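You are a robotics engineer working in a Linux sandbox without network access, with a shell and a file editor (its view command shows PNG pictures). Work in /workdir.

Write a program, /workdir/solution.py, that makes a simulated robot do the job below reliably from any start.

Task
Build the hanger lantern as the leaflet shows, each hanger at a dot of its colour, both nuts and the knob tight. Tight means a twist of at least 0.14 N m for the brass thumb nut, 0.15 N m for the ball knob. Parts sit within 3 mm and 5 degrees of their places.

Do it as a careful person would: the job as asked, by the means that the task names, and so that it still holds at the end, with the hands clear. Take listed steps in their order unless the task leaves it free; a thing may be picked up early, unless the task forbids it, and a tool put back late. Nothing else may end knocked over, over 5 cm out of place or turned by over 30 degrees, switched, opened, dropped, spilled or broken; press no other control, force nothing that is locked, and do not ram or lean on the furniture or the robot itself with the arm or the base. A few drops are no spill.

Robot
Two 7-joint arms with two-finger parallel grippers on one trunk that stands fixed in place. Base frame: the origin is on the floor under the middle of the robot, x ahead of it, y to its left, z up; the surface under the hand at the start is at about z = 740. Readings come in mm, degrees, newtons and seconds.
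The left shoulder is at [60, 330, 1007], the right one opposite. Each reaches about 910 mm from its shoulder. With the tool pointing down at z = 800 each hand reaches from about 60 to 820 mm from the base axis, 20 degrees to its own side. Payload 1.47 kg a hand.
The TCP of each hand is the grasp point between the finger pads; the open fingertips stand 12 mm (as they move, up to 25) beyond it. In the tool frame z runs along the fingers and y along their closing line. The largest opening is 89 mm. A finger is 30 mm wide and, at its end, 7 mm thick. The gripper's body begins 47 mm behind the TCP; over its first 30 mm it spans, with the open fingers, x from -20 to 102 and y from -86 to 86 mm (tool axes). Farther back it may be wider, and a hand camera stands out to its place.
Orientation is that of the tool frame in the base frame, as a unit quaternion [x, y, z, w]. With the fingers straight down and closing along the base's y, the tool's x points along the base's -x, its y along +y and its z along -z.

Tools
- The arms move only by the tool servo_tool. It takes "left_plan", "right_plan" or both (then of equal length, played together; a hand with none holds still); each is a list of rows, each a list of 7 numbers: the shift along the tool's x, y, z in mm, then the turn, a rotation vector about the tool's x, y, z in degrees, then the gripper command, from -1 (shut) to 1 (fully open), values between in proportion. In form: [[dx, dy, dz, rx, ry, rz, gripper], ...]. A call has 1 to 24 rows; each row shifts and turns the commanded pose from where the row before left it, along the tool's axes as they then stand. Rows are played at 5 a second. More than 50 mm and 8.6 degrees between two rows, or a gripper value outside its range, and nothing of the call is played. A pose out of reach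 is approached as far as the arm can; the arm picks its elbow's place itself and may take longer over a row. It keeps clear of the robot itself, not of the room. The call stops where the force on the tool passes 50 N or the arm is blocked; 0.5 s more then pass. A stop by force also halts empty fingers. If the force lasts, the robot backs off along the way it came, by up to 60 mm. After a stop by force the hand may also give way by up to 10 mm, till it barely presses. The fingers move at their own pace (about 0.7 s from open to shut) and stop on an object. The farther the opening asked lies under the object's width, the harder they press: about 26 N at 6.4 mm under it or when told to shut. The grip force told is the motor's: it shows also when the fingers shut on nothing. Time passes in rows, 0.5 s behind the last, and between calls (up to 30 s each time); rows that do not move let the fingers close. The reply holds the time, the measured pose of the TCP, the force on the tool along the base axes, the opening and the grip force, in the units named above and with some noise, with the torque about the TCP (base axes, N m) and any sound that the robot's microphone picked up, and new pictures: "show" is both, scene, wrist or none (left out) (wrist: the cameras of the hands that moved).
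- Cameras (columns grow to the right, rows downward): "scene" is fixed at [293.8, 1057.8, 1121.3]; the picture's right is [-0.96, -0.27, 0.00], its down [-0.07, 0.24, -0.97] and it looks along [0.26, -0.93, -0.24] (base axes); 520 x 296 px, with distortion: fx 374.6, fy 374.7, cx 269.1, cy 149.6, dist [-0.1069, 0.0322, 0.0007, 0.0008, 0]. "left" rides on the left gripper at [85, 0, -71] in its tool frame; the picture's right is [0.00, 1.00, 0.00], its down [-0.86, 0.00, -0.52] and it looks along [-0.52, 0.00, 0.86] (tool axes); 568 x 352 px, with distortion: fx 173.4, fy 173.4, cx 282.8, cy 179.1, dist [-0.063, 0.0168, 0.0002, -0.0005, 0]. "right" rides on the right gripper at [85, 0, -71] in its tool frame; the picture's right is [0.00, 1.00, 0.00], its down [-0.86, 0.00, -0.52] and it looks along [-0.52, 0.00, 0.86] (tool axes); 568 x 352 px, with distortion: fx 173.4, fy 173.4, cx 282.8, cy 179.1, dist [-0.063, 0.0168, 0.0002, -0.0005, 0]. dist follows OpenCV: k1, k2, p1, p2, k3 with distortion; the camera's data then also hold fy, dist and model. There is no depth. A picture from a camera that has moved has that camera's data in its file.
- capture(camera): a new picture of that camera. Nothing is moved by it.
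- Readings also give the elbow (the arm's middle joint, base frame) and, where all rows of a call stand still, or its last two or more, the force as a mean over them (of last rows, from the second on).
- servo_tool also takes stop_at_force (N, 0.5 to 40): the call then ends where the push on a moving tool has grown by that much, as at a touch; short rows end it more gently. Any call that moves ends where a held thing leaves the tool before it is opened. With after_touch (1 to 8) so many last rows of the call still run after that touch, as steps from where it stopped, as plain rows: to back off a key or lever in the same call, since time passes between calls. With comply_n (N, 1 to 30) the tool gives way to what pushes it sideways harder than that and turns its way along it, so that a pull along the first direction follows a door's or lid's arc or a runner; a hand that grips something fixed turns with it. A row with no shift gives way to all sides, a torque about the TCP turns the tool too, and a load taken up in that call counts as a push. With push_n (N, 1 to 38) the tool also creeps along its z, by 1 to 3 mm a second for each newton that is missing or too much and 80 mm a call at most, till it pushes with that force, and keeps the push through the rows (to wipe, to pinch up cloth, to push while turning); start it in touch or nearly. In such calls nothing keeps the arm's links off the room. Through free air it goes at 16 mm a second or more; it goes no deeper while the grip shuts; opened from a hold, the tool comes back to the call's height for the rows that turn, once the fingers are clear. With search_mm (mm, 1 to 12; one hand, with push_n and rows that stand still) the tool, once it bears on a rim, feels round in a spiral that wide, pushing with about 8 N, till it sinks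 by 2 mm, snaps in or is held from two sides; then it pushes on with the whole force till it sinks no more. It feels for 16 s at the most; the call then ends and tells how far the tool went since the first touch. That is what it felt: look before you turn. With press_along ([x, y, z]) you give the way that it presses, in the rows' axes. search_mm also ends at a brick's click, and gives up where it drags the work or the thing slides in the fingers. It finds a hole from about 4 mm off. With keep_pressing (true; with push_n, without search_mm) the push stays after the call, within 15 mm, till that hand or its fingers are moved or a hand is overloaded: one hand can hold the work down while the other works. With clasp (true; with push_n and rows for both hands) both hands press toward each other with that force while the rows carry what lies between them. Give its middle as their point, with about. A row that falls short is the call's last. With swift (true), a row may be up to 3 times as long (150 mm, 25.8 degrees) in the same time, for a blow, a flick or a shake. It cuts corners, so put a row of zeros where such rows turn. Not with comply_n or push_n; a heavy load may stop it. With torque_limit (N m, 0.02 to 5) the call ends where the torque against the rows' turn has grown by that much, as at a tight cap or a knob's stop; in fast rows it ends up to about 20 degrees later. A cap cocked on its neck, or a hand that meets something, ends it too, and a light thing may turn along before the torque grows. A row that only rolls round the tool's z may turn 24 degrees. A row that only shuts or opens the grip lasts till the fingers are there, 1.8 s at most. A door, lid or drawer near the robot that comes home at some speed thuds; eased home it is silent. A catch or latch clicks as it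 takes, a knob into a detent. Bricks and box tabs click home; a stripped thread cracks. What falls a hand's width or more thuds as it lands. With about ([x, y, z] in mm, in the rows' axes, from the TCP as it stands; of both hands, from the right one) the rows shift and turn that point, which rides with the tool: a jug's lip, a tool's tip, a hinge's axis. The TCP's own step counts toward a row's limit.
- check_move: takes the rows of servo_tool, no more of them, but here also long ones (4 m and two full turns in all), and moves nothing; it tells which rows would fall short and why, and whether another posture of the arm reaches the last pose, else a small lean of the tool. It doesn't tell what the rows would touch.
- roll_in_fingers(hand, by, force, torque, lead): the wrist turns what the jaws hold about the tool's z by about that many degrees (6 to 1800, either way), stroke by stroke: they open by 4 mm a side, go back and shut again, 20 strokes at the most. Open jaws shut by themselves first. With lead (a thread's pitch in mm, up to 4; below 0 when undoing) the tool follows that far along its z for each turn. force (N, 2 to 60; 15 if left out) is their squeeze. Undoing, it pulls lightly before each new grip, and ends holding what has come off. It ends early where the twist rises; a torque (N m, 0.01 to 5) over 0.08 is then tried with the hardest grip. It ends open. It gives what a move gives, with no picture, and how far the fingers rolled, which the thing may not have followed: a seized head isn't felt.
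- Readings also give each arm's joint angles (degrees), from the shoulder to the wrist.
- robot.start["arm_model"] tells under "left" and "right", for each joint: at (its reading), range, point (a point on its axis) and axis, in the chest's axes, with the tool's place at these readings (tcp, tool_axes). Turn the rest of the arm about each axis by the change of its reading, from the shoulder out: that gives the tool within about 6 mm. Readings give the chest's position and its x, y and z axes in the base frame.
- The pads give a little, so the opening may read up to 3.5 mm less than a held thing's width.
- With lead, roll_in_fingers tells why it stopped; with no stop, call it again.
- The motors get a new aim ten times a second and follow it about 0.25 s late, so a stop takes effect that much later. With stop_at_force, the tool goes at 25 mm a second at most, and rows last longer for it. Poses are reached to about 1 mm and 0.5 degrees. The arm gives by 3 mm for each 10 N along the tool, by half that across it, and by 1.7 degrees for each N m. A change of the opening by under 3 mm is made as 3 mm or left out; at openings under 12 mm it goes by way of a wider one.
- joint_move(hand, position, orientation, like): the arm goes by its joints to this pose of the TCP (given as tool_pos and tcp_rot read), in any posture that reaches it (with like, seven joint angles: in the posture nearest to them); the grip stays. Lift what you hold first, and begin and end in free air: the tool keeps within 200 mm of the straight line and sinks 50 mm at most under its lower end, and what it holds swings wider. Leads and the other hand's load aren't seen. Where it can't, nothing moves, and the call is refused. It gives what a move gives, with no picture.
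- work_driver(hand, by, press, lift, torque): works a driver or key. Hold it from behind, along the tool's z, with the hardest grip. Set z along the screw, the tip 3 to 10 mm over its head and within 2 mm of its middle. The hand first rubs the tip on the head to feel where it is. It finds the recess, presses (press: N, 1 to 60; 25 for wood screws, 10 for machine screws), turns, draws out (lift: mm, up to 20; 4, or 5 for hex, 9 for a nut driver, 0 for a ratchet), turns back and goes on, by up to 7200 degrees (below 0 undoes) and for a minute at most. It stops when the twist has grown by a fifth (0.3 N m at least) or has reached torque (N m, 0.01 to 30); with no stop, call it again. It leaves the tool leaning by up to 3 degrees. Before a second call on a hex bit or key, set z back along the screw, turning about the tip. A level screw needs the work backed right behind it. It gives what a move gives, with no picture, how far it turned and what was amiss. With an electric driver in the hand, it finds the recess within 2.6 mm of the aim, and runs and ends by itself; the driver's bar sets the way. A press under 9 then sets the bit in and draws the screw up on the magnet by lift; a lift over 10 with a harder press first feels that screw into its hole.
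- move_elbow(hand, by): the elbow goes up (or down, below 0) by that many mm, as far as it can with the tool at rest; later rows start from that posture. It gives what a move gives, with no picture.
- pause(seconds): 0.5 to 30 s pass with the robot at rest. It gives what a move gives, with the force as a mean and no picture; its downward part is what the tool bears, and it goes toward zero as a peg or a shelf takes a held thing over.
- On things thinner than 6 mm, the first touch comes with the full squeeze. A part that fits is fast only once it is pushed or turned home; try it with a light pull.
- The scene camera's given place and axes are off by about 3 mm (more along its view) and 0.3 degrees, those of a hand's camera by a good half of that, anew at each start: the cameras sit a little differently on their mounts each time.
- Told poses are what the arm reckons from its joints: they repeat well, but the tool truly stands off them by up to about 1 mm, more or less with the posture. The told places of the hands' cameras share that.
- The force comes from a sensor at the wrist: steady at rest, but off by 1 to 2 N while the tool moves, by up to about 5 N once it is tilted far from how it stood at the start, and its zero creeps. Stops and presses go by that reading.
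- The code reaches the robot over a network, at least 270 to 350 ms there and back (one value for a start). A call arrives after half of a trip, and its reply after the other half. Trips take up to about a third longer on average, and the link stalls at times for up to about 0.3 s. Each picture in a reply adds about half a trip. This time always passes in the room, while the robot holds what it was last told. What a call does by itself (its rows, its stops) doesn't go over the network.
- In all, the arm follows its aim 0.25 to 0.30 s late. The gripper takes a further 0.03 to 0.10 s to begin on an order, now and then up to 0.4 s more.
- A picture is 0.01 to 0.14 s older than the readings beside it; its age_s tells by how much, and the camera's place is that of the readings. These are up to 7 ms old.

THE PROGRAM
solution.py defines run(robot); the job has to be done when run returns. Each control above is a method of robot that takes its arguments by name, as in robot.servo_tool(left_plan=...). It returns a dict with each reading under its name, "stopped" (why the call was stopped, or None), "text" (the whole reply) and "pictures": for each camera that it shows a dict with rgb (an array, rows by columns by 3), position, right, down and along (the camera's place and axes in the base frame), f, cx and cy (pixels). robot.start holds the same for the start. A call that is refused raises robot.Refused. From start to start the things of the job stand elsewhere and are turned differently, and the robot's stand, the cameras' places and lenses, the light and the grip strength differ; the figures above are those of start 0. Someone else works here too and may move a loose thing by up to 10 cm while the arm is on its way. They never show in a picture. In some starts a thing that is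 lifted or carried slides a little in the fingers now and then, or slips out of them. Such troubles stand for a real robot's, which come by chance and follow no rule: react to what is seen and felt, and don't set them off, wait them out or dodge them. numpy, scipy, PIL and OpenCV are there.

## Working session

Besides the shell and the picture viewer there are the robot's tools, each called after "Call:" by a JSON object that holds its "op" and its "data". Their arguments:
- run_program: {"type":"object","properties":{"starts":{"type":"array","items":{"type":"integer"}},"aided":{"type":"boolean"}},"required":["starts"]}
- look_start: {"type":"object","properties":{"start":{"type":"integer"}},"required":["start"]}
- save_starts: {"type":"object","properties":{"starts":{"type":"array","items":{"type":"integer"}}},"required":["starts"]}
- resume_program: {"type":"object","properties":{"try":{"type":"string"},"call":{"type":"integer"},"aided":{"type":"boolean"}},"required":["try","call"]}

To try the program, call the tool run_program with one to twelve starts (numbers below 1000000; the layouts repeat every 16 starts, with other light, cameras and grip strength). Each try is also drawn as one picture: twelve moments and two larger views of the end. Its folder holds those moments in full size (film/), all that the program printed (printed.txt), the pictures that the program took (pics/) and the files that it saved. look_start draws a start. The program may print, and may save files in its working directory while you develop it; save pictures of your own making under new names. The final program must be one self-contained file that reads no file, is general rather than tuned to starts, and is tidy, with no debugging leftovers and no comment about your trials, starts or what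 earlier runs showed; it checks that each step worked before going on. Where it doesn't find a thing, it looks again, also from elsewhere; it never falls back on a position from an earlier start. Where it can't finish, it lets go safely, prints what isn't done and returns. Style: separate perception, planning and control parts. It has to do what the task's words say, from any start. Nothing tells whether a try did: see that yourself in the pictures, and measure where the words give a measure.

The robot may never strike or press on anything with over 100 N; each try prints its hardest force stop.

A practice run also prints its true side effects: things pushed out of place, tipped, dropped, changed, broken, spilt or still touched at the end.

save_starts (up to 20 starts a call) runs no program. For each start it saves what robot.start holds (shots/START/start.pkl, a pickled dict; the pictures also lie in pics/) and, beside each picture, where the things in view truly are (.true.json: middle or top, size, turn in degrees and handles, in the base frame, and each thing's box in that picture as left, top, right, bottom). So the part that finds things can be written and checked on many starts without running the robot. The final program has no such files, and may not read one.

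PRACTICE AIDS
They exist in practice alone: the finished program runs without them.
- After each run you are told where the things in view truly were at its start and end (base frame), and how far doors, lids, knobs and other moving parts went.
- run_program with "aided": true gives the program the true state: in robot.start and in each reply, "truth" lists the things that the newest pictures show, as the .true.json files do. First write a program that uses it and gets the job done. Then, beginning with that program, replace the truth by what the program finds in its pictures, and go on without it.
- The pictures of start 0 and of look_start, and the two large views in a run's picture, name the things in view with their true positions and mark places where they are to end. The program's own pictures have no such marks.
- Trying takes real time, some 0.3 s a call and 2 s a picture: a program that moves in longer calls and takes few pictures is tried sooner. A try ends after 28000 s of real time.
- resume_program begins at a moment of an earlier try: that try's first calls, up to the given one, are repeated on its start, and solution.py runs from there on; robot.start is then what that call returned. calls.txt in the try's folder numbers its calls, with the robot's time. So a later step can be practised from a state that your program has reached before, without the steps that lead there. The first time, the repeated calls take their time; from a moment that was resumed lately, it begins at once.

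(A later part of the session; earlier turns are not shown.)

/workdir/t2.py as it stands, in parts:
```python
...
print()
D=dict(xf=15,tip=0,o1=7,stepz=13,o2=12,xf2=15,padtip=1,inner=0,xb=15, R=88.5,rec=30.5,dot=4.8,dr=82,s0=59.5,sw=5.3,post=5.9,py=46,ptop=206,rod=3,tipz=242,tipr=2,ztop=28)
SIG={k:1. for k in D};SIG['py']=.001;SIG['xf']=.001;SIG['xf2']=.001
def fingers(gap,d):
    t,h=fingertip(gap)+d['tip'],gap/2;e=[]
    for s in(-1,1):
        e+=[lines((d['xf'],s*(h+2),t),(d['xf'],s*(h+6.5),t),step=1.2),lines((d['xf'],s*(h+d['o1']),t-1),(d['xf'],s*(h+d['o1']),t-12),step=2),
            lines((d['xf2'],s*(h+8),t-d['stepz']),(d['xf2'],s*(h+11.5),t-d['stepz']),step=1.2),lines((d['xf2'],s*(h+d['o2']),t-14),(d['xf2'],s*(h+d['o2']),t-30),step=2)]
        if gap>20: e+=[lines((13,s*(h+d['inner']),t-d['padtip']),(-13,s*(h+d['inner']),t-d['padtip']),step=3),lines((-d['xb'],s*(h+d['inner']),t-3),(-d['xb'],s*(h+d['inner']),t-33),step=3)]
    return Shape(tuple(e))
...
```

```bash
cd /workdir && cat exp/e1.py exp/e5.py exp/e6.py exp/e7.py | head -150; ls runs; ls runs/012_start5/pics runs/008_start0/pics runs/009_start0/pics runs/013_start0/pics runs/014_start0/pics runs/004_start0/pics runs/006_start0/pics | grep png | tr '\n' ' '
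```

```text
B=V(567.3,4.3,0)
def run(robot):
    L=H(robot,'left');R=H(robot,'right')
    R.jm(P([380,-230,1120],20,0))
    L.jm(P([450,150,1100],-30,10))
    # candle
    az=0;C=V(425,74,822);t=45
    g=P(C-10*heading(az),az,t)
    L.jm(g-50*g.R[:,2]+60*Z);L.grip(62);L.go(g-50*g.R[:,2],show='wrist');L.go(g,step=15,settle=1,show='wrist');L.grip(0)
    tell(L.go(60*Z,step=15,show='both'),'candle')
    g=P(B+[-10,0,865],0,t)
    L.jm(g-70*X+15*Z);L.go(g-70*X,show='wrist');tell(L.go(g,step=15,settle=2,show='both'),'candle')
    tell(L.touch(-35*Z,show='both'),'candle')
    L.grip(51);tell(L.go(-70*X,step=15,show='both'),'candle')
    # sleeve
    az=22;t=78;S=V(667,210,865);d=8*np.sin(np.radians(t))+15*np.cos(np.radians(t))+8.5
    g=P(S-d*heading(az),az,t)
    L.go(V(-20,0,60));L.jm(P([480,200,1000],20,60));L.jm(g-70*heading(az)+70*Z);L.grip(72);L.go(g-60*heading(az),show='wrist');L.go(g,step=15,settle=1,show='wrist');L.grip(0)
    tell(L.go(130*Z,step=20,show='both'),'sleeve');L.jm(P([490,150,1000],10,t))
    g=P(B+[-d,0,1000],0,t)
    L.jm(g-70*X);tell(L.still(1,show='both'),'sleeve');tell(L.go(g,step=15,settle=2,show='both'),'sleeve')
    L.touch(-95*Z,step=5);tell(L.still(1,show='both'),'sleeve')
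    tell(L.touch(-30*Z,show='both'),'sleeve')
    L.grip(63);tell(L.go(-70*X,step=15,show='both'),'sleeve','candle')
    L.go(V(-20,0,120))
    L.jm(P([480,120,1080],-25,10))
    # beads
    for b,py in (((405,138),-46),((381,244),46)):
        t=0;az=-25
        g=P([*b,749+2+25],az,t)
        L.jm(g+80*Z);L.grip(35);L.go(g+30*Z,show='wrist');L.go(g,step=10,settle=1,show='wrist');L.grip(0)
        tell(L.go(100*Z,show='wrist'),'bead')
        g=P(B+[0,py,989+27+10],az,t)
        L.go(V(0,0,160));L.jm(g);tell(L.still(2,show='both'),'bead')
        tell(L.touch(-50*Z,show='both'),'bead')
        L.grip(30);tell(L.go(60*Z,step=15,show='both'),'bead')
        L.jm(P([450,150,1050],-25,0))
import sys
B=V(567.5,4.5,0)
def run(robot):
    sys.stdout=open('log.txt','w',buffering=1)
    L=H(robot,'left',gap=30);R=H(robot,'right')
    L.go(V(0,0,50));L.jm(P([430,300,1100],0,10))
    Rr=lean(90,20);G=Pose(V(0,0,234)-25*Rr[:,2],Rr)
    h=upright([414.5,-220,751.5])
    R.grip(36);R.jm(h@G+70*Z);R.go(h@G+35*Z,settle=1,show='wrist');tell(R.go(h@G,step=12,settle=2,show='wrist'),'base','disc')
    tell(R.grip(0,show='wrist'),'yellow')
    tell(R.go(36*Z,step=9,settle=1,show='wrist'),'yellow')
    R.go(upright([414.5,-135,787])@G);R.go(upright([560,-125,787])@G,settle=1,show='wrist')
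    az=-67.5
    def at(r,t,z): return upright(B+r*heading(az)+t*heading(az+90)+z*Z,az)@G
    R.go(at(110,0,787),settle=1,show='wrist')
    R.go(at(90,0,783),settle=2,show='both')
    tell(R.go(at(67.7,0,783),step=6,settle=2,show='wrist',stop_at_force=3),'yellow','base','disc')
    for r,t in ((0,0),(0,1),(0,-1),(0,2),(0,-2),(0,3),(0,-3),(1.5,0),(-1,0),(3,0)):
        print('--- offset',r,t)
        R.go(at(67.7+r,t,783),step=10,settle=1)
        x=R.touch(-35*Z,f=4,step=3,show='wrist');print('   foot z',(R.pose@G.inv).p[2])
        tell(x,'base')
        R.go(Pose(V(*R.aim.p[:2],at(0,0,783).p[2]),R.aim.R),step=10)
import sys
B=V(567.5,4.5,0)
def rows(deg,dz,gap,n): return [[0,0,dz/n,0,0,deg/n,gap/44.5-1]]*n
def tighten(L,top,name,n=22,step=6):
    L.g=-1;L.still(3)
    for i in range(n):
        L.go(L.aim.turned(rot(Z,-step),L.aim.p),settle=3,tag='tight')
        if abs(L.T[2])>top:break
    tell(L.look(),name,'base')
def run(robot):
    sys.stdout=open('log.txt','w',buffering=1)
    L=H(robot,'left',gap=30);R=H(robot,'right')
    c=V(567.6,51.0,0)
    L.go(V(0,0,40));z=984+27
    L.jm(P(c+(z+40)*Z,140,0));L.go(P(c+z*Z,140,0),settle=1)
    for i in range(12):
        plan=rows(0,0,14,1)+rows(120,1/3,14,5)+rows(0,0,14,1)+rows(0,0,26,1)+rows(-120,0,26,5)
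        r=L.take(robot.servo_tool(left_plan=plan));L.aim=L.aim-Z/3
    tell(L.look(),'nut')
    for i in range(5):
        L.grip(0);L.still(3)
        done=False
        for k in range(6):
            L.go(L.aim.turned(rot(Z,-20),L.aim.p)-Z*20/360,turn=24,settle=3,tag='turn')
            if abs(L.T[2])>.45: done=True;break
        tell(L.look(),'nut','base')
        L.grip(26)
        if done:break
        L.go(L.aim.turned(rot(Z,120),L.aim.p),turn=24)
    tell(L.go(60*Z,show='wrist'),'nut','base','disc')
    L.jm(P([430,300,1100],0,10))
    # turn lantern
    g=P(B+[0,0,1009],0,10)
    R.grip(36);R.jm(g+70*Z);R.go(g+45*Z,settle=1,show='wrist');R.go(g,step=15,settle=1);R.grip(0)
    R.still(3)
    R.go(g.turned(rot(Z,45),B),settle=0);tell(R.go(g.turned(rot(Z,90),B),settle=3,show='wrist'),'base','disc')
    tell(R.go(g,settle=3,show='wrist'),'base','disc')
    R.grip(36);tell(R.go(60*Z,show='wrist'),'base','disc');R.jm(P([380,-230,1120],20,0))
    # lid
    g=P([642,353,791.5],0,0)
    L.grip(45);L.jm(g+110*Z);L.go(g+50*Z,settle=1,show='wrist');L.go(g,step=15,settle=1,show='wrist');L.grip(0)
    tell(L.go(100*Z,show='wrist'),'lid');L.go(V(-40,-50,190))
    g=P(B+[0,0.5,1037+42.5+6],-25,0)
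    L.jm(g+10*Z);tell(L.go(g,settle=2,show='both'),'lid','disc')
    tell(L.touch(-70*Z,step=4,f=3,show='both'),'lid')
    L.grip(42);tell(L.go(40*Z,step=15,show='both'),'lid','base')
    L.jm(P([500,250,1080],-10,0))
    g=P([585,178,786],0,0)
    L.jm(g+150*Z);L.grip(38);L.go(g+35*Z,settle=1,show='wrist');L.go(g,step=12,settle=1,show='wrist');L.grip(0)
    tell(L.go(100*Z,show='wrist'),'knob');L.go(V(-20,60,200))
    g=P(B+[0,0.5,1037+37+6],100,0)
    L.jm(g+10*Z);tell(L.go(g,settle=2,show='both'),'knob','lid')
    tell(L.touch(-25*Z,step=1,show='both'),'knob')
    for i in range(24):
        L.grip(0)
        for k in range(2):
            L.go(L.aim.turned(rot(Z,-120),L.aim.p)-Z/3,turn=24,settle=3,tag='turn',torque_limit=.13)
            if L.r['stopped']:break
        if i%2==0: tell(L.look(),'knob','base')
        if L.r['stopped'] or abs(L.T[2])>.1: break
        L.grip(31)
        for k in range(2): L.go(L.aim.turned(rot(Z,120),L.aim.p),turn=24,tag='back')
    tighten(L,.45,'knob',n=10,step=10)
    L.grip(40);tell(L.go(40*Z,show='both'),'knob','base','lid')
import sys
B=V(567.5,4.5,0)
def rows(deg,dz,gap,n): return [[0,0,dz/n,0,0,deg/n,gap/44.5-1]]*n
def nut(L):
    for t in L.look().get('truth',[]):
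        if ('nut' in t['name'] and t['centre'][2]>900) or 'base' in t['name']: print('   ',t['name'],t['centre'],t['yaw'],t['tilt'])
def run(robot):
    sys.stdout=open('log.txt','w',buffering=1)
    L=H(robot,'left',gap=30);R=H(robot,'right')
    c=V(567.8,51.2,0)
    L.go(V(0,0,40));z=1010.8
    L.jm(P(c+(z+40)*Z,140,0));L.go(P(c+z*Z,140,0),settle=1)
    for i in range(13):
        plan=rows(0,0,14,1)+rows(120,1/3,14,5)+rows(0,0,14,1)+rows(0,0,26,1)+rows(-120,0,26,5)
        r=L.take(robot.servo_tool(left_plan=plan));L.aim=L.aim-Z/3
    L.log('seat');nut(L)
    for i in range(2):
        r=L.take(robot.roll_in_fingers(hand='left',by=240,force=60,torque=0.3));L.aim=L.pose;L.g=L.gap/44.5-1;L.log('roll');nut(L)
    L.go(P(c+1006.6*Z,140,0),turn=8,settle=1)
    for i in range(4):
        plan=rows(0,0,0,1)+rows(120,0,0,5)+rows(0,0,0,1)+rows(0,0,26,1)+rows(-120,0,26,5)
        r=L.take(robot.servo_tool(left_plan=plan));L.log('fast');nut(L)
    L.grip(0);L.still(2);print('finger force',L.r['left_finger_force'])
    out=[]
    for i in range(18):
        L.aim=L.aim.turned(rot(Z,-3),L.aim.p)
002_start1
003_start0
004_start0
005_start0
006_start0
007_start0
008_start0
009_start0
010_start0
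011_start0
012_start1
012_start10
012_start11
012_start13
012_start14
012_start15
012_start2
012_start4
012_start5
012_start6
012_start7
012_start8
013_start0
014_start0
015_start0
000_left.png 000_right.png 000_scene.png 002_left.png 004_left.png 007_left.png 010_left.png 012_left.png 016_left.png 019_left.png 021_left.png 027_left.png 029_left.png 032_left.png 035_left.png 038_left.png 040_left.png 043_left.png 046_left.png 050_left.png 053_left.png 057_right.png 059_right.png 062_right.png 066_right.png 068_right.png 071_right.png 073_right.png 000_left.png 000_right.png 000_scene.png 005_left.png 008_left.png 010_left.png 013_left.png 015_left.png 018_left.png 022_left.png 024_left.png 027_left.png 030_left.png 032_left.png 035_left.png 039_left.png 041_left.png 044_left.png 047_left.png 050_left.png 052_left.png 055_left.png 059_left.png 061_left.png 065_left.png 068_left.png 000_left.png 000_right.png 000_scene.png 006_left.png 008_left.png 010_left.png 010_scene.png 012_left.png 013_left.png 013_scene.png 014_left.png 014_scene.png 016_left.png 016_scene.png 022_left.png 023_left.png 026_left.png 026_scene.png 029_left.png 029_scene.png 030_left.png 030_scene.png 032_left.png 032_scene.png 033_left.png 033_scene.png 035_left.png 035_scene.png 041_left.png 042_left.png 045_left.png 049_left.png 049_scene.png 053_left.png 053_scene.png 058_left.png 059_left.png 061_left.png 065_left.png 065_scene.png 069_left.png 069_scene.png 083_left.png 084_left.png 086_left.png 090_left.png 090_scene.png 091_left.png 091_scene.png 093_left.png 093_scene.png 097_left.png 098_left.png 101_left.png 105_left.png 105_scene.png 109_left.png 112_left.png 115_left.png 000_left.png 000_right.png 000_scene.png 002_right.png 005_left.png 008_left.png 012_left.png 015_left.png 017_left.png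 021_right.png 024_right.png 025_right.png 119_left.png 124_right.png 125_right.png 126_right.png 128_right.png 130_right.png 131_right.png 132_right.png 132_scene.png 133_right.png 135_right.png 138_right.png 142_right.png 145_right.png 148_right.png 152_right.png 155_right.png 158_right.png 162_right.png 165_right.png 119_left.png 138_left.png 148_left.png 160_left.png 172_left.png 184_left.png 195_left.png 199_left.png 203_right.png 208_right.png 210_right.png 212_right.png 216_left.png 217_left.png 219_left.png 223_left.png 223_scene.png 224_left.png 224_scene.png 226_left.png 226_scene.png 230_left.png 231_left.png 233_left.png 236_left.png 236_scene.png 241_left.png 255_left.png 269_left.png 283_left.png 296_left.png 309_left.png 322_left.png 324_left.png 324_scene.png 
```

View /workdir/start0/pics/000_scene.png

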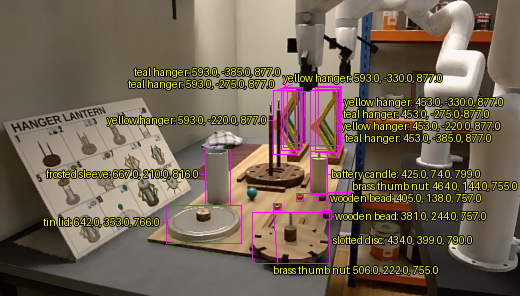

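```bash
cd /workdir && cat sheet.py && python sheet.py v/a.png 2 1.4 $(ls runs/012_start5/pics/*_left.png)
```

```text
import sys,cv2,numpy as np,os
def sheet(fs,out,cols=3,k=1,crop=None):
    ims=[]
    for f in fs:
        im=cv2.imread(f)
        if crop: im=im[crop[1]:crop[3],crop[0]:crop[2]]
        im=cv2.resize(im,None,fx=k,fy=k,interpolation=cv2.INTER_CUBIC)
        cv2.putText(im,os.path.basename(f)[:-4],(3,14),0,.5,(255,0,255),1)
        ims.append(im)
    h=max(i.shape[0] for i in ims);w=max(i.shape[1] for i in ims)
    ims=[cv2.copyMakeBorder(i,0,h-i.shape[0],0,w-i.shape[1],0) for i in ims]
    while len(ims)%cols: ims.append(ims[0]*0)
    cv2.imwrite(out,np.vstack([np.hstack(ims[i:i+cols]) for i in range(0,len(ims),cols)]))
if __name__=='__main__':
    sheet(sys.argv[4:],sys.argv[1],int(sys.argv[2]),float(sys.argv[3]))
```

View /workdir/v/a.png

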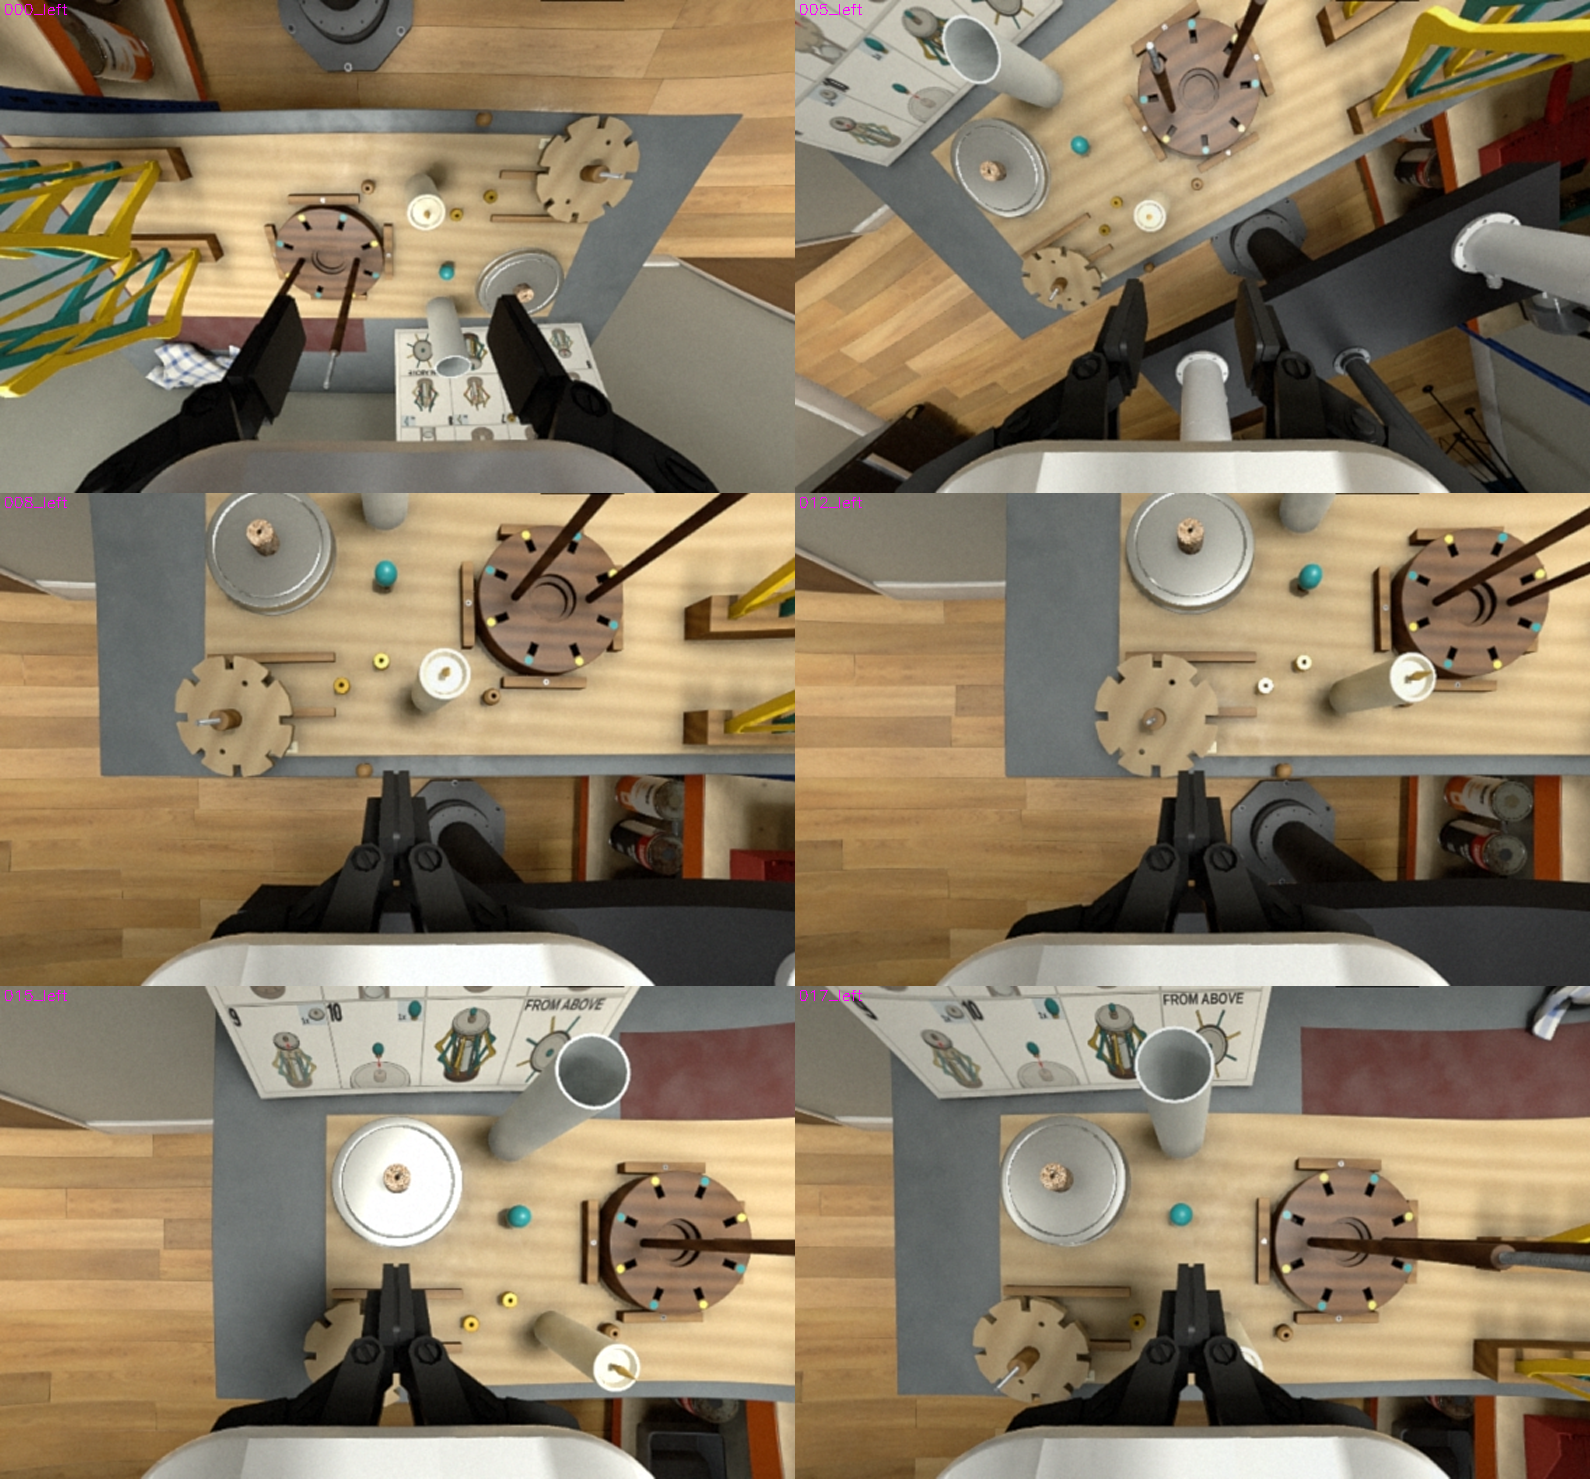

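```bash
cd /workdir && sed -i 's/step=2)/step=2.1)/g; s/step=3)/step=3.1)/g; s/step=1.2)/step=1.21)/g' t2.py && sed -i "s/SIG\['py'\]=.001;/SIG['py']=.001;SIG['ztop']=.001;SIG['rod']=.001;/" t2.py && sed -i 's/D=dict(xf=15,tip=0,o1=7,stepz=13,o2=12,xf2=15,padtip=1,inner=0,xb=15,/D=dict(xf=15,tip=0,o1=6.3,stepz=12.5,o2=11.6,xf2=15,padtip=0,inner=0,xb=15.3,/' t2.py && time python t2.py | cut -c1-700
```

```text
[ 0.34  0.21 -0.18] [ 0.53  0.17 -0.06] [ 0.31  0.16 -0.06] [ 0.45  0.13 -0.14] [ 0.31  0.37 -0.33] [ 0.44  0.42 -0.64] 
{'xf': (15.0, 0.0), 'tip': (-2.07, 0.14), 'o1': (6.09, 0.01), 'stepz': (12.12, 0.05), 'o2': (11.61, 0.01), 'xf2': (15.0, 0.0), 'padtip': (-1.24, 0.11), 'inner': (-0.33, 0.04), 'xb': (15.31, 0.12), 'R': (88.99, 0.03), 'rec': (30.1, 0.02), 'dot': (4.77, 0.01), 'dr': (82.12, 0.03), 's0': (59.63, 0.03), 'sw': (5.27, 0.01), 'post': (5.92, 0.01), 'py': (46.0, 0.0), 'ptop': (205.33, 0.09), 'rod': (3.0, 0.0), 'tipz': (241.2, 0.11), 'tipr': (1.82, 0.04), 'ztop': (28.0, 0.0)}
1 [ 1.01 -0.36  1.92 -0.14  0.26  0.02 -0.05 -0.25  1.58  0.01 -0.   -0.    0.2 ] 0.12 view err [0.65 0.35 0.26 0.03 0.04 0.02 0.3 ]
1 [ 0.91 -0.35  2.18 -0.02 -0.01 -0.08  0.08 -0.8  -0.07 -0.47  0.   -0.    0.04] 0.11 view err [0.67 0.57 0.76 0.02 0.04 0.05 0.45]
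2 [ 0.18  0.95  4.38  0.03 -0.12 -0.06 -0.1  -0.13  1.39 -0.42 -0.   -0.    0.02] 0.11 view err [0.97 0.54 0.59 0.02 0.07 0.03 0.3 ]
2 [ 0.96  2.2   1.95 -0.25 -0.04 -0.07  0.13 -0.65 -0.01 -0.89  0.   -0.   -0.03] 0.11 view err [0.83 0.58 0.67 0.03 0.06 0.05 0.38]
4 [-0.28  2.26  2.48 -0.08  0.3   0.1  -0.05  0.17  0.86  0.05  0.   -0.    0.  ] 0.12 view err [0.8  0.63 0.97 0.04 0.11 0.02 0.21]
4 [-0.97  0.48  2.67 -0.08  0.03  0.22  0.31  0.17 -0.32 -0.54  0.   -0.   -0.09] 0.11 view err [0.41 0.67 0.38 0.04 0.03 0.06 0.4 ]
5 [-0.34  0.41  3.41  0.16  0.27  0.05 -0.13 -1.    1.46 -0.33  0.   -0.   -0.01] 0.11 view err [0.93 0.52 0.34 0.02 0.04 0.03 0.33]
5 [-1.04  1.15  1.55  0.02  0.09  0.22 -0.08 -1.01  0.11 -0.75  0.   -0.    0.01] 0.12 view err [0.44 0.39 0.46 0.03 0.04 0.03 0.46]
6 [ 1.11  0.22  1.48  0.12  0.32 -0.19 -0.09 -0.78  1.63 -0.14 -0.    0.    0.1 ] 0.11 view err [0.27 0.41 0.48 0.03 0.04 0.02 0.21]
6 [ 0.24 -0.76  2.62 -0.12 -0.04  0.08  0.25 -0.92  0.34 -0.92  0.   -0.    0.1 ] 0.15 view err [0.42 0.33 0.57 0.02 0.04 0.04 0.5 ]
7 [-1.87  2.19  0.15 -0.13 -0.06  0.06  0.03 -0.69  1.13 -0.03  0.   -0.   -0.01] 0.12 view err [0.71 0.59 0.77 0.03 0.05 0.02 0.13]
7 [-0.12 -0.68 -0.5   0.26 -0.16  0.06 -0.65  0.24  0.48  0.57 -0.    0.   -0.  ] 0.12 view err [0.37 0.57 0.65 0.04 0.03 0.02 0.42]
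8 [ 0.47  0.42  2.49  0.02  0.21 -0.04 -0.02 -0.78  2.01 -0.5   0.   -0.    0.12] 0.11 view err [0.48 0.7  0.6  0.08 0.04 0.02 0.22]
8 [ 1.25  1.32  1.21 -0.3   0.2   0.06  0.33 -1.31  0.26 -0.7  -0.   -0.   -0.04] 0.11 view err [0.61 0.41 0.67 0.02 0.07 0.03 0.32]
10 [-0.53  1.51  2.52 -0.02  0.07 -0.12 -0.18 -0.66  1.74 -0.17  0.   -0.    0.05] 0.12 view err [0.46 0.58 0.32 0.01 0.07 0.02 0.14]
10 [-0.1   1.83  2.43 -0.    0.13  0.05 -0.16 -0.61 -0.08 -0.4   0.   -0.   -0.15] 0.13 view err [0.52 0.66 0.61 0.02 0.06 0.05 0.66]
11 [-0.65  0.88 -1.49  0.25  0.13 -0.01 -0.26 -0.27  0.99  0.25 -0.   -0.    0.03] 0.12 view err [0.63 0.37 0.81 0.04 0.07 0.01 0.05]
11 [-0.34  1.05  0.07 -0.26 -0.13  0.15 -0.73  0.09  0.16  1.15 -0.   -0.    0.  ] 0.11 view err [1.15 0.87 0.95 0.03 0.12 0.05 0.41]
13 [-0.46  1.35 -4.98 -0.07  0.01  0.21 -0.39 -1.17  1.03  1.18  0.    0.   -0.  ] 0.18 view err [0.59 1.42 1.75 0.14 0.05 0.05 0.21]
13 [ 0.97  0.83  1.07 -0.13  0.06  0.04 -0.05 -0.57  0.31 -0.61 -0.   -0.    0.12] 0.11 view err [0.54 0.43 0.46 0.04 0.06 0.04 0.45]
14 [ 0.3   2.54  1.59 -0.07  0.08  0.18  0.02 -0.25  1.66 -0.27 -0.   -0.    0.16] 0.13 view err [0.97 0.48 0.34 0.03 0.05 0.03 0.29]
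14 [-0.1  -0.83  1.87  0.18 -0.07  0.15 -0.63  0.03  0.11  0.7  -0.    0.    0.12] 0.14 view err [0.49 0.57 0.66 0.02 0.04 0.01 0.37]
15 [-0.38  0.38  1.72 -0.08  0.27  0.1  -0.08 -0.54  0.92 -0.01 -0.   -0.    0.02] 0.11 view err [0.92 0.69 0.84 0.03 0.08 0.02 0.26]
15 [ 0.11  0.39  1.83 -0.16  0.18  0.13 -0.3   0.27 -0.01 -0.3  -0.   -0.   -0.  ] 0.12 view err [0.95 0.56 0.46 0.05 0.11 0.04 0.52]
[0.1  0.09 0.19 0.04 0.04 0.05 0.   0.39 0.34 0.31 0.   0.   0.07]
[ 0.01  0.81  1.44 -0.04  0.08  0.05 -0.   -0.48  0.74 -0.15 -0.   -0.    0.03]
real	2m12.643s
user	2m25.203s
sys	0m1.115s
```

View /workdir/v/a.png

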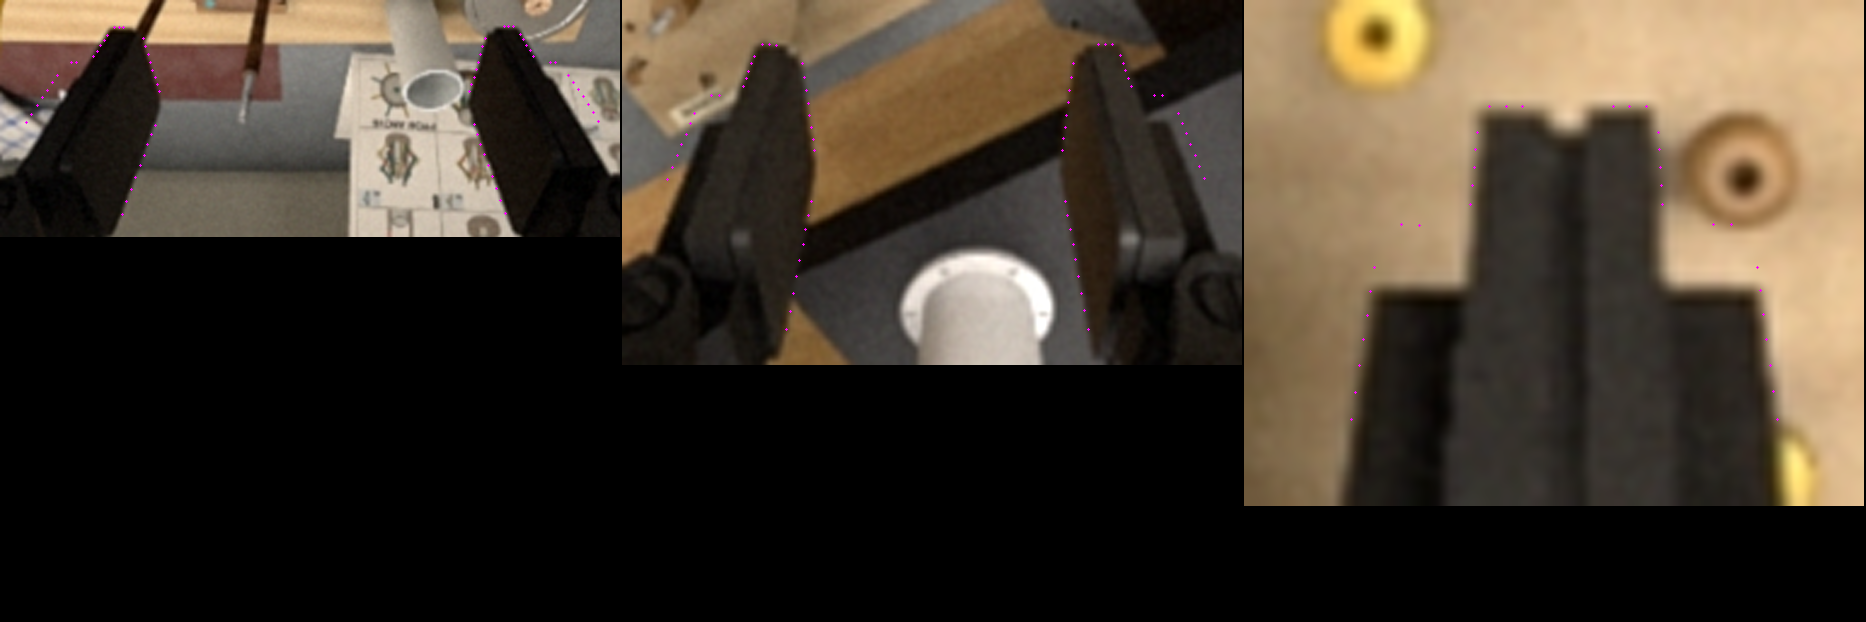

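```bash
cd /workdir && sed -i "s/;SIG\['xf2'\]=.001//; s/stepz=12.5,o2=11.6,xf2=15,/stepz=13,o2=12,xf2=11.3,/; s/tip=0,o1/tip=-1,o1/" t2.py && time python t2.py | cut -c1-700 | sed -n '2,4p;19,20p;27,29p'
```

```text
{'xf': (15.0, 0.0), 'tip': (-2.44, 0.14), 'o1': (6.03, 0.01), 'stepz': (9.17, 0.06), 'o2': (12.81, 0.01), 'xf2': (7.36, 0.04), 'padtip': (-1.53, 0.08), 'inner': (-0.69, 0.03), 'xb': (15.24, 0.08), 'R': (88.93, 0.03), 'rec': (30.08, 0.02), 'dot': (4.76, 0.01), 'dr': (82.06, 0.03), 's0': (59.58, 0.03), 'sw': (5.26, 0.01), 'post': (5.92, 0.01), 'py': (46.0, 0.0), 'ptop': (204.81, 0.09), 'rod': (3.0, 0.0), 'tipz': (240.72, 0.11), 'tipr': (1.81, 0.04), 'ztop': (28.0, 0.0)}
1 [ 1.04 -0.02  3.08 -0.12  0.27  0.05 -0.24 -0.61  1.69 -0.19 -0.   -0.    0.17] 0.11 view err [1.04 0.39 0.3  0.02 0.05 0.02 0.68]
1 [ 1.03  0.    3.15  0.   -0.05 -0.06 -0.04 -0.93 -0.3  -0.39  0.   -0.    0.01] 0.11 view err [0.99 0.77 0.83 0.02 0.05 0.07 0.97]
11 [-0.7   1.24 -0.35  0.27  0.15  0.02 -0.49 -0.64  1.06  0.22 -0.   -0.    0.01] 0.12 view err [0.9  0.44 0.98 0.04 0.09 0.01 0.33]
11 [-0.41  1.39  1.06 -0.24 -0.12  0.09 -0.84 -0.35  0.05  0.98 -0.   -0.    0.07] 0.11 view err [1.34 0.85 1.03 0.03 0.12 0.05 0.94]
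[0.1  0.08 0.16 0.04 0.04 0.05 0.   0.37 0.34 0.3  0.   0.   0.06]
[ 0.01  1.14  2.47 -0.02  0.09  0.06 -0.   -0.74  0.71 -0.19 -0.   -0.    0.03]
real	2m15.647s
user	2m23.972s
sys	0m0.728s
```

View /workdir/v/a.png

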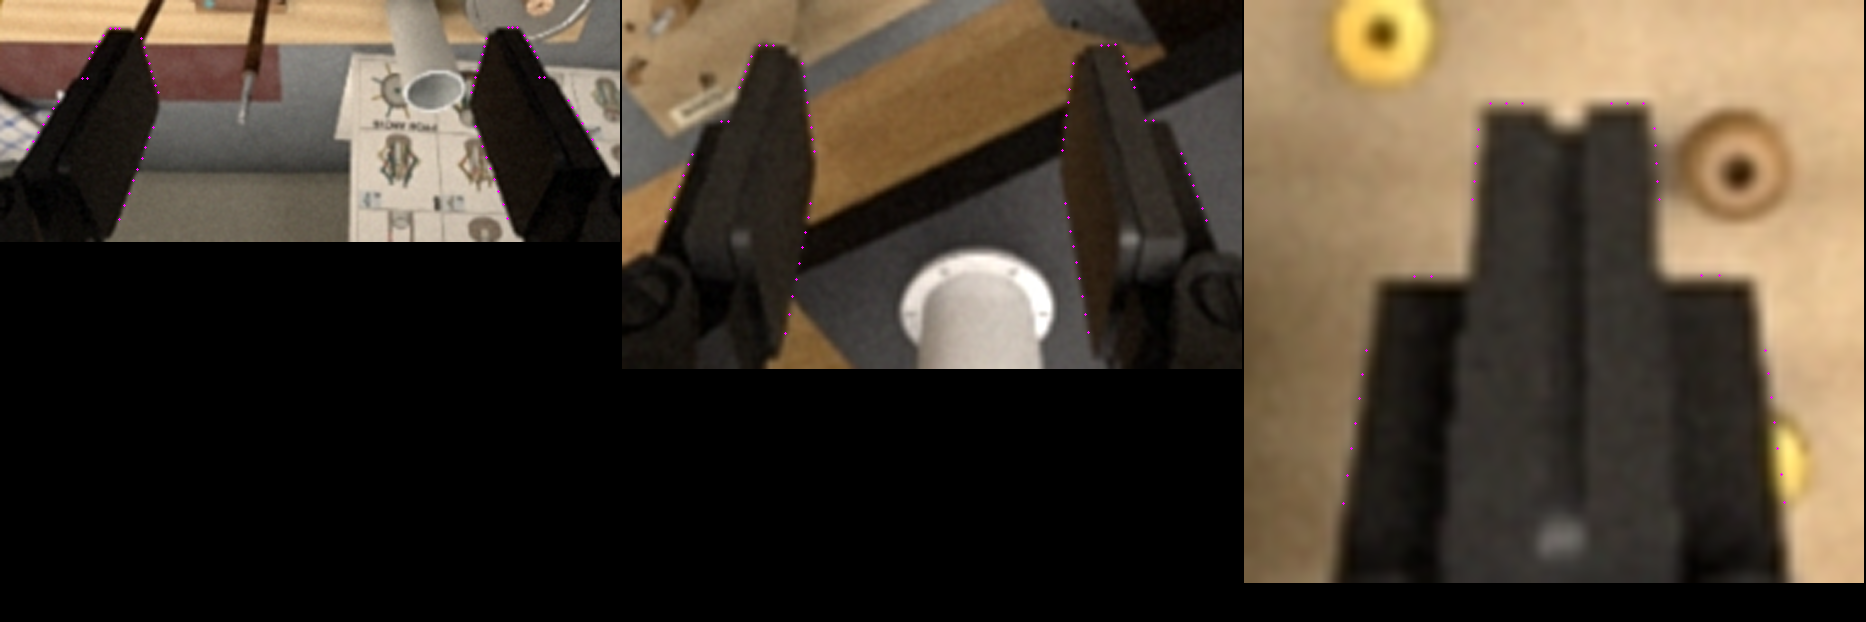

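```bash
cd /workdir && sed -i "s/SIG\['ztop'\]=.001;//; s/;SIG\['xf'\]=.001//; s/D=dict(xf=15,tip=-1,o1=6.3,stepz=13,o2=12,xf2=11.3,padtip=0,inner=0,/D=dict(gs=0,g45=0,xf=15,tip=-1.5,o1=6.1,stepz=9.5,o2=12.8,xf2=7.5,padtip=-1,inner=-.3,/; s|t,h=fingertip(gap)+d\['tip'\],gap/2;|t,h=fingertip(gap)+d['tip']+d['g45']*gap/88.7,gap/2+d['gs']*gap/88.7;|" t2.py && grep -c gs t2.py && time python t2.py | cut -c1-800 | sed -n '2,4p;19,20p;27,29p'
```

```text
2
{'gs': (-0.83, 0.2), 'g45': (0.59, 0.06), 'xf': (18.72, 0.31), 'tip': (-5.94, 0.44), 'o1': (5.86, 0.03), 'stepz': (8.68, 0.07), 'o2': (12.57, 0.06), 'xf2': (11.03, 0.35), 'padtip': (-1.57, 0.08), 'inner': (-0.68, 0.03), 'xb': (11.18, 0.44), 'R': (89.15, 0.03), 'rec': (30.15, 0.02), 'dot': (4.78, 0.01), 'dr': (82.27, 0.03), 's0': (59.73, 0.03), 'sw': (5.28, 0.01), 'post': (5.92, 0.01), 'py': (46.0, 0.0), 'ptop': (205.78, 0.26), 'rod': (3.0, 0.0), 'tipz': (241.6, 0.27), 'tipr': (1.79, 0.04), 'ztop': (27.28, 0.29)}
1 [ 1.17 -1.23  0.29 -0.16  0.19  0.06  0.28  0.28  1.16  0.24 -0.    0.    0.13] 0.11 view err [0.27 0.38 0.38 0.04 0.03 0.03 0.63]
1 [ 0.97 -1.27  0.35 -0.05 -0.03 -0.05  0.47 -0.05  0.42 -0.41  0.   -0.    0.02] 0.11 view err [0.43 0.45 0.35 0.01 0.03 0.02 0.94]
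11 [-0.54 -0.02 -3.25  0.22  0.09  0.04  0.13  0.28  0.54  0.54 -0.   -0.   -0.02] 0.11 view err [0.25 0.3  0.52 0.03 0.04 0.01 0.29]
11 [-0.46  0.12 -1.97 -0.29 -0.09  0.07 -0.14  0.4   0.67  0.61 -0.   -0.    0.1 ] 0.11 view err [0.85 0.64 0.82 0.04 0.1  0.03 0.89]
[0.1  0.08 0.16 0.04 0.04 0.05 0.   0.37 0.34 0.31 0.   0.   0.06]
[ 0.04 -0.14 -0.39 -0.08  0.07  0.07  0.    0.11  0.74  0.   -0.   -0.    0.02]
real	2m6.693s
user	2m20.539s
sys	0m0.685s
```

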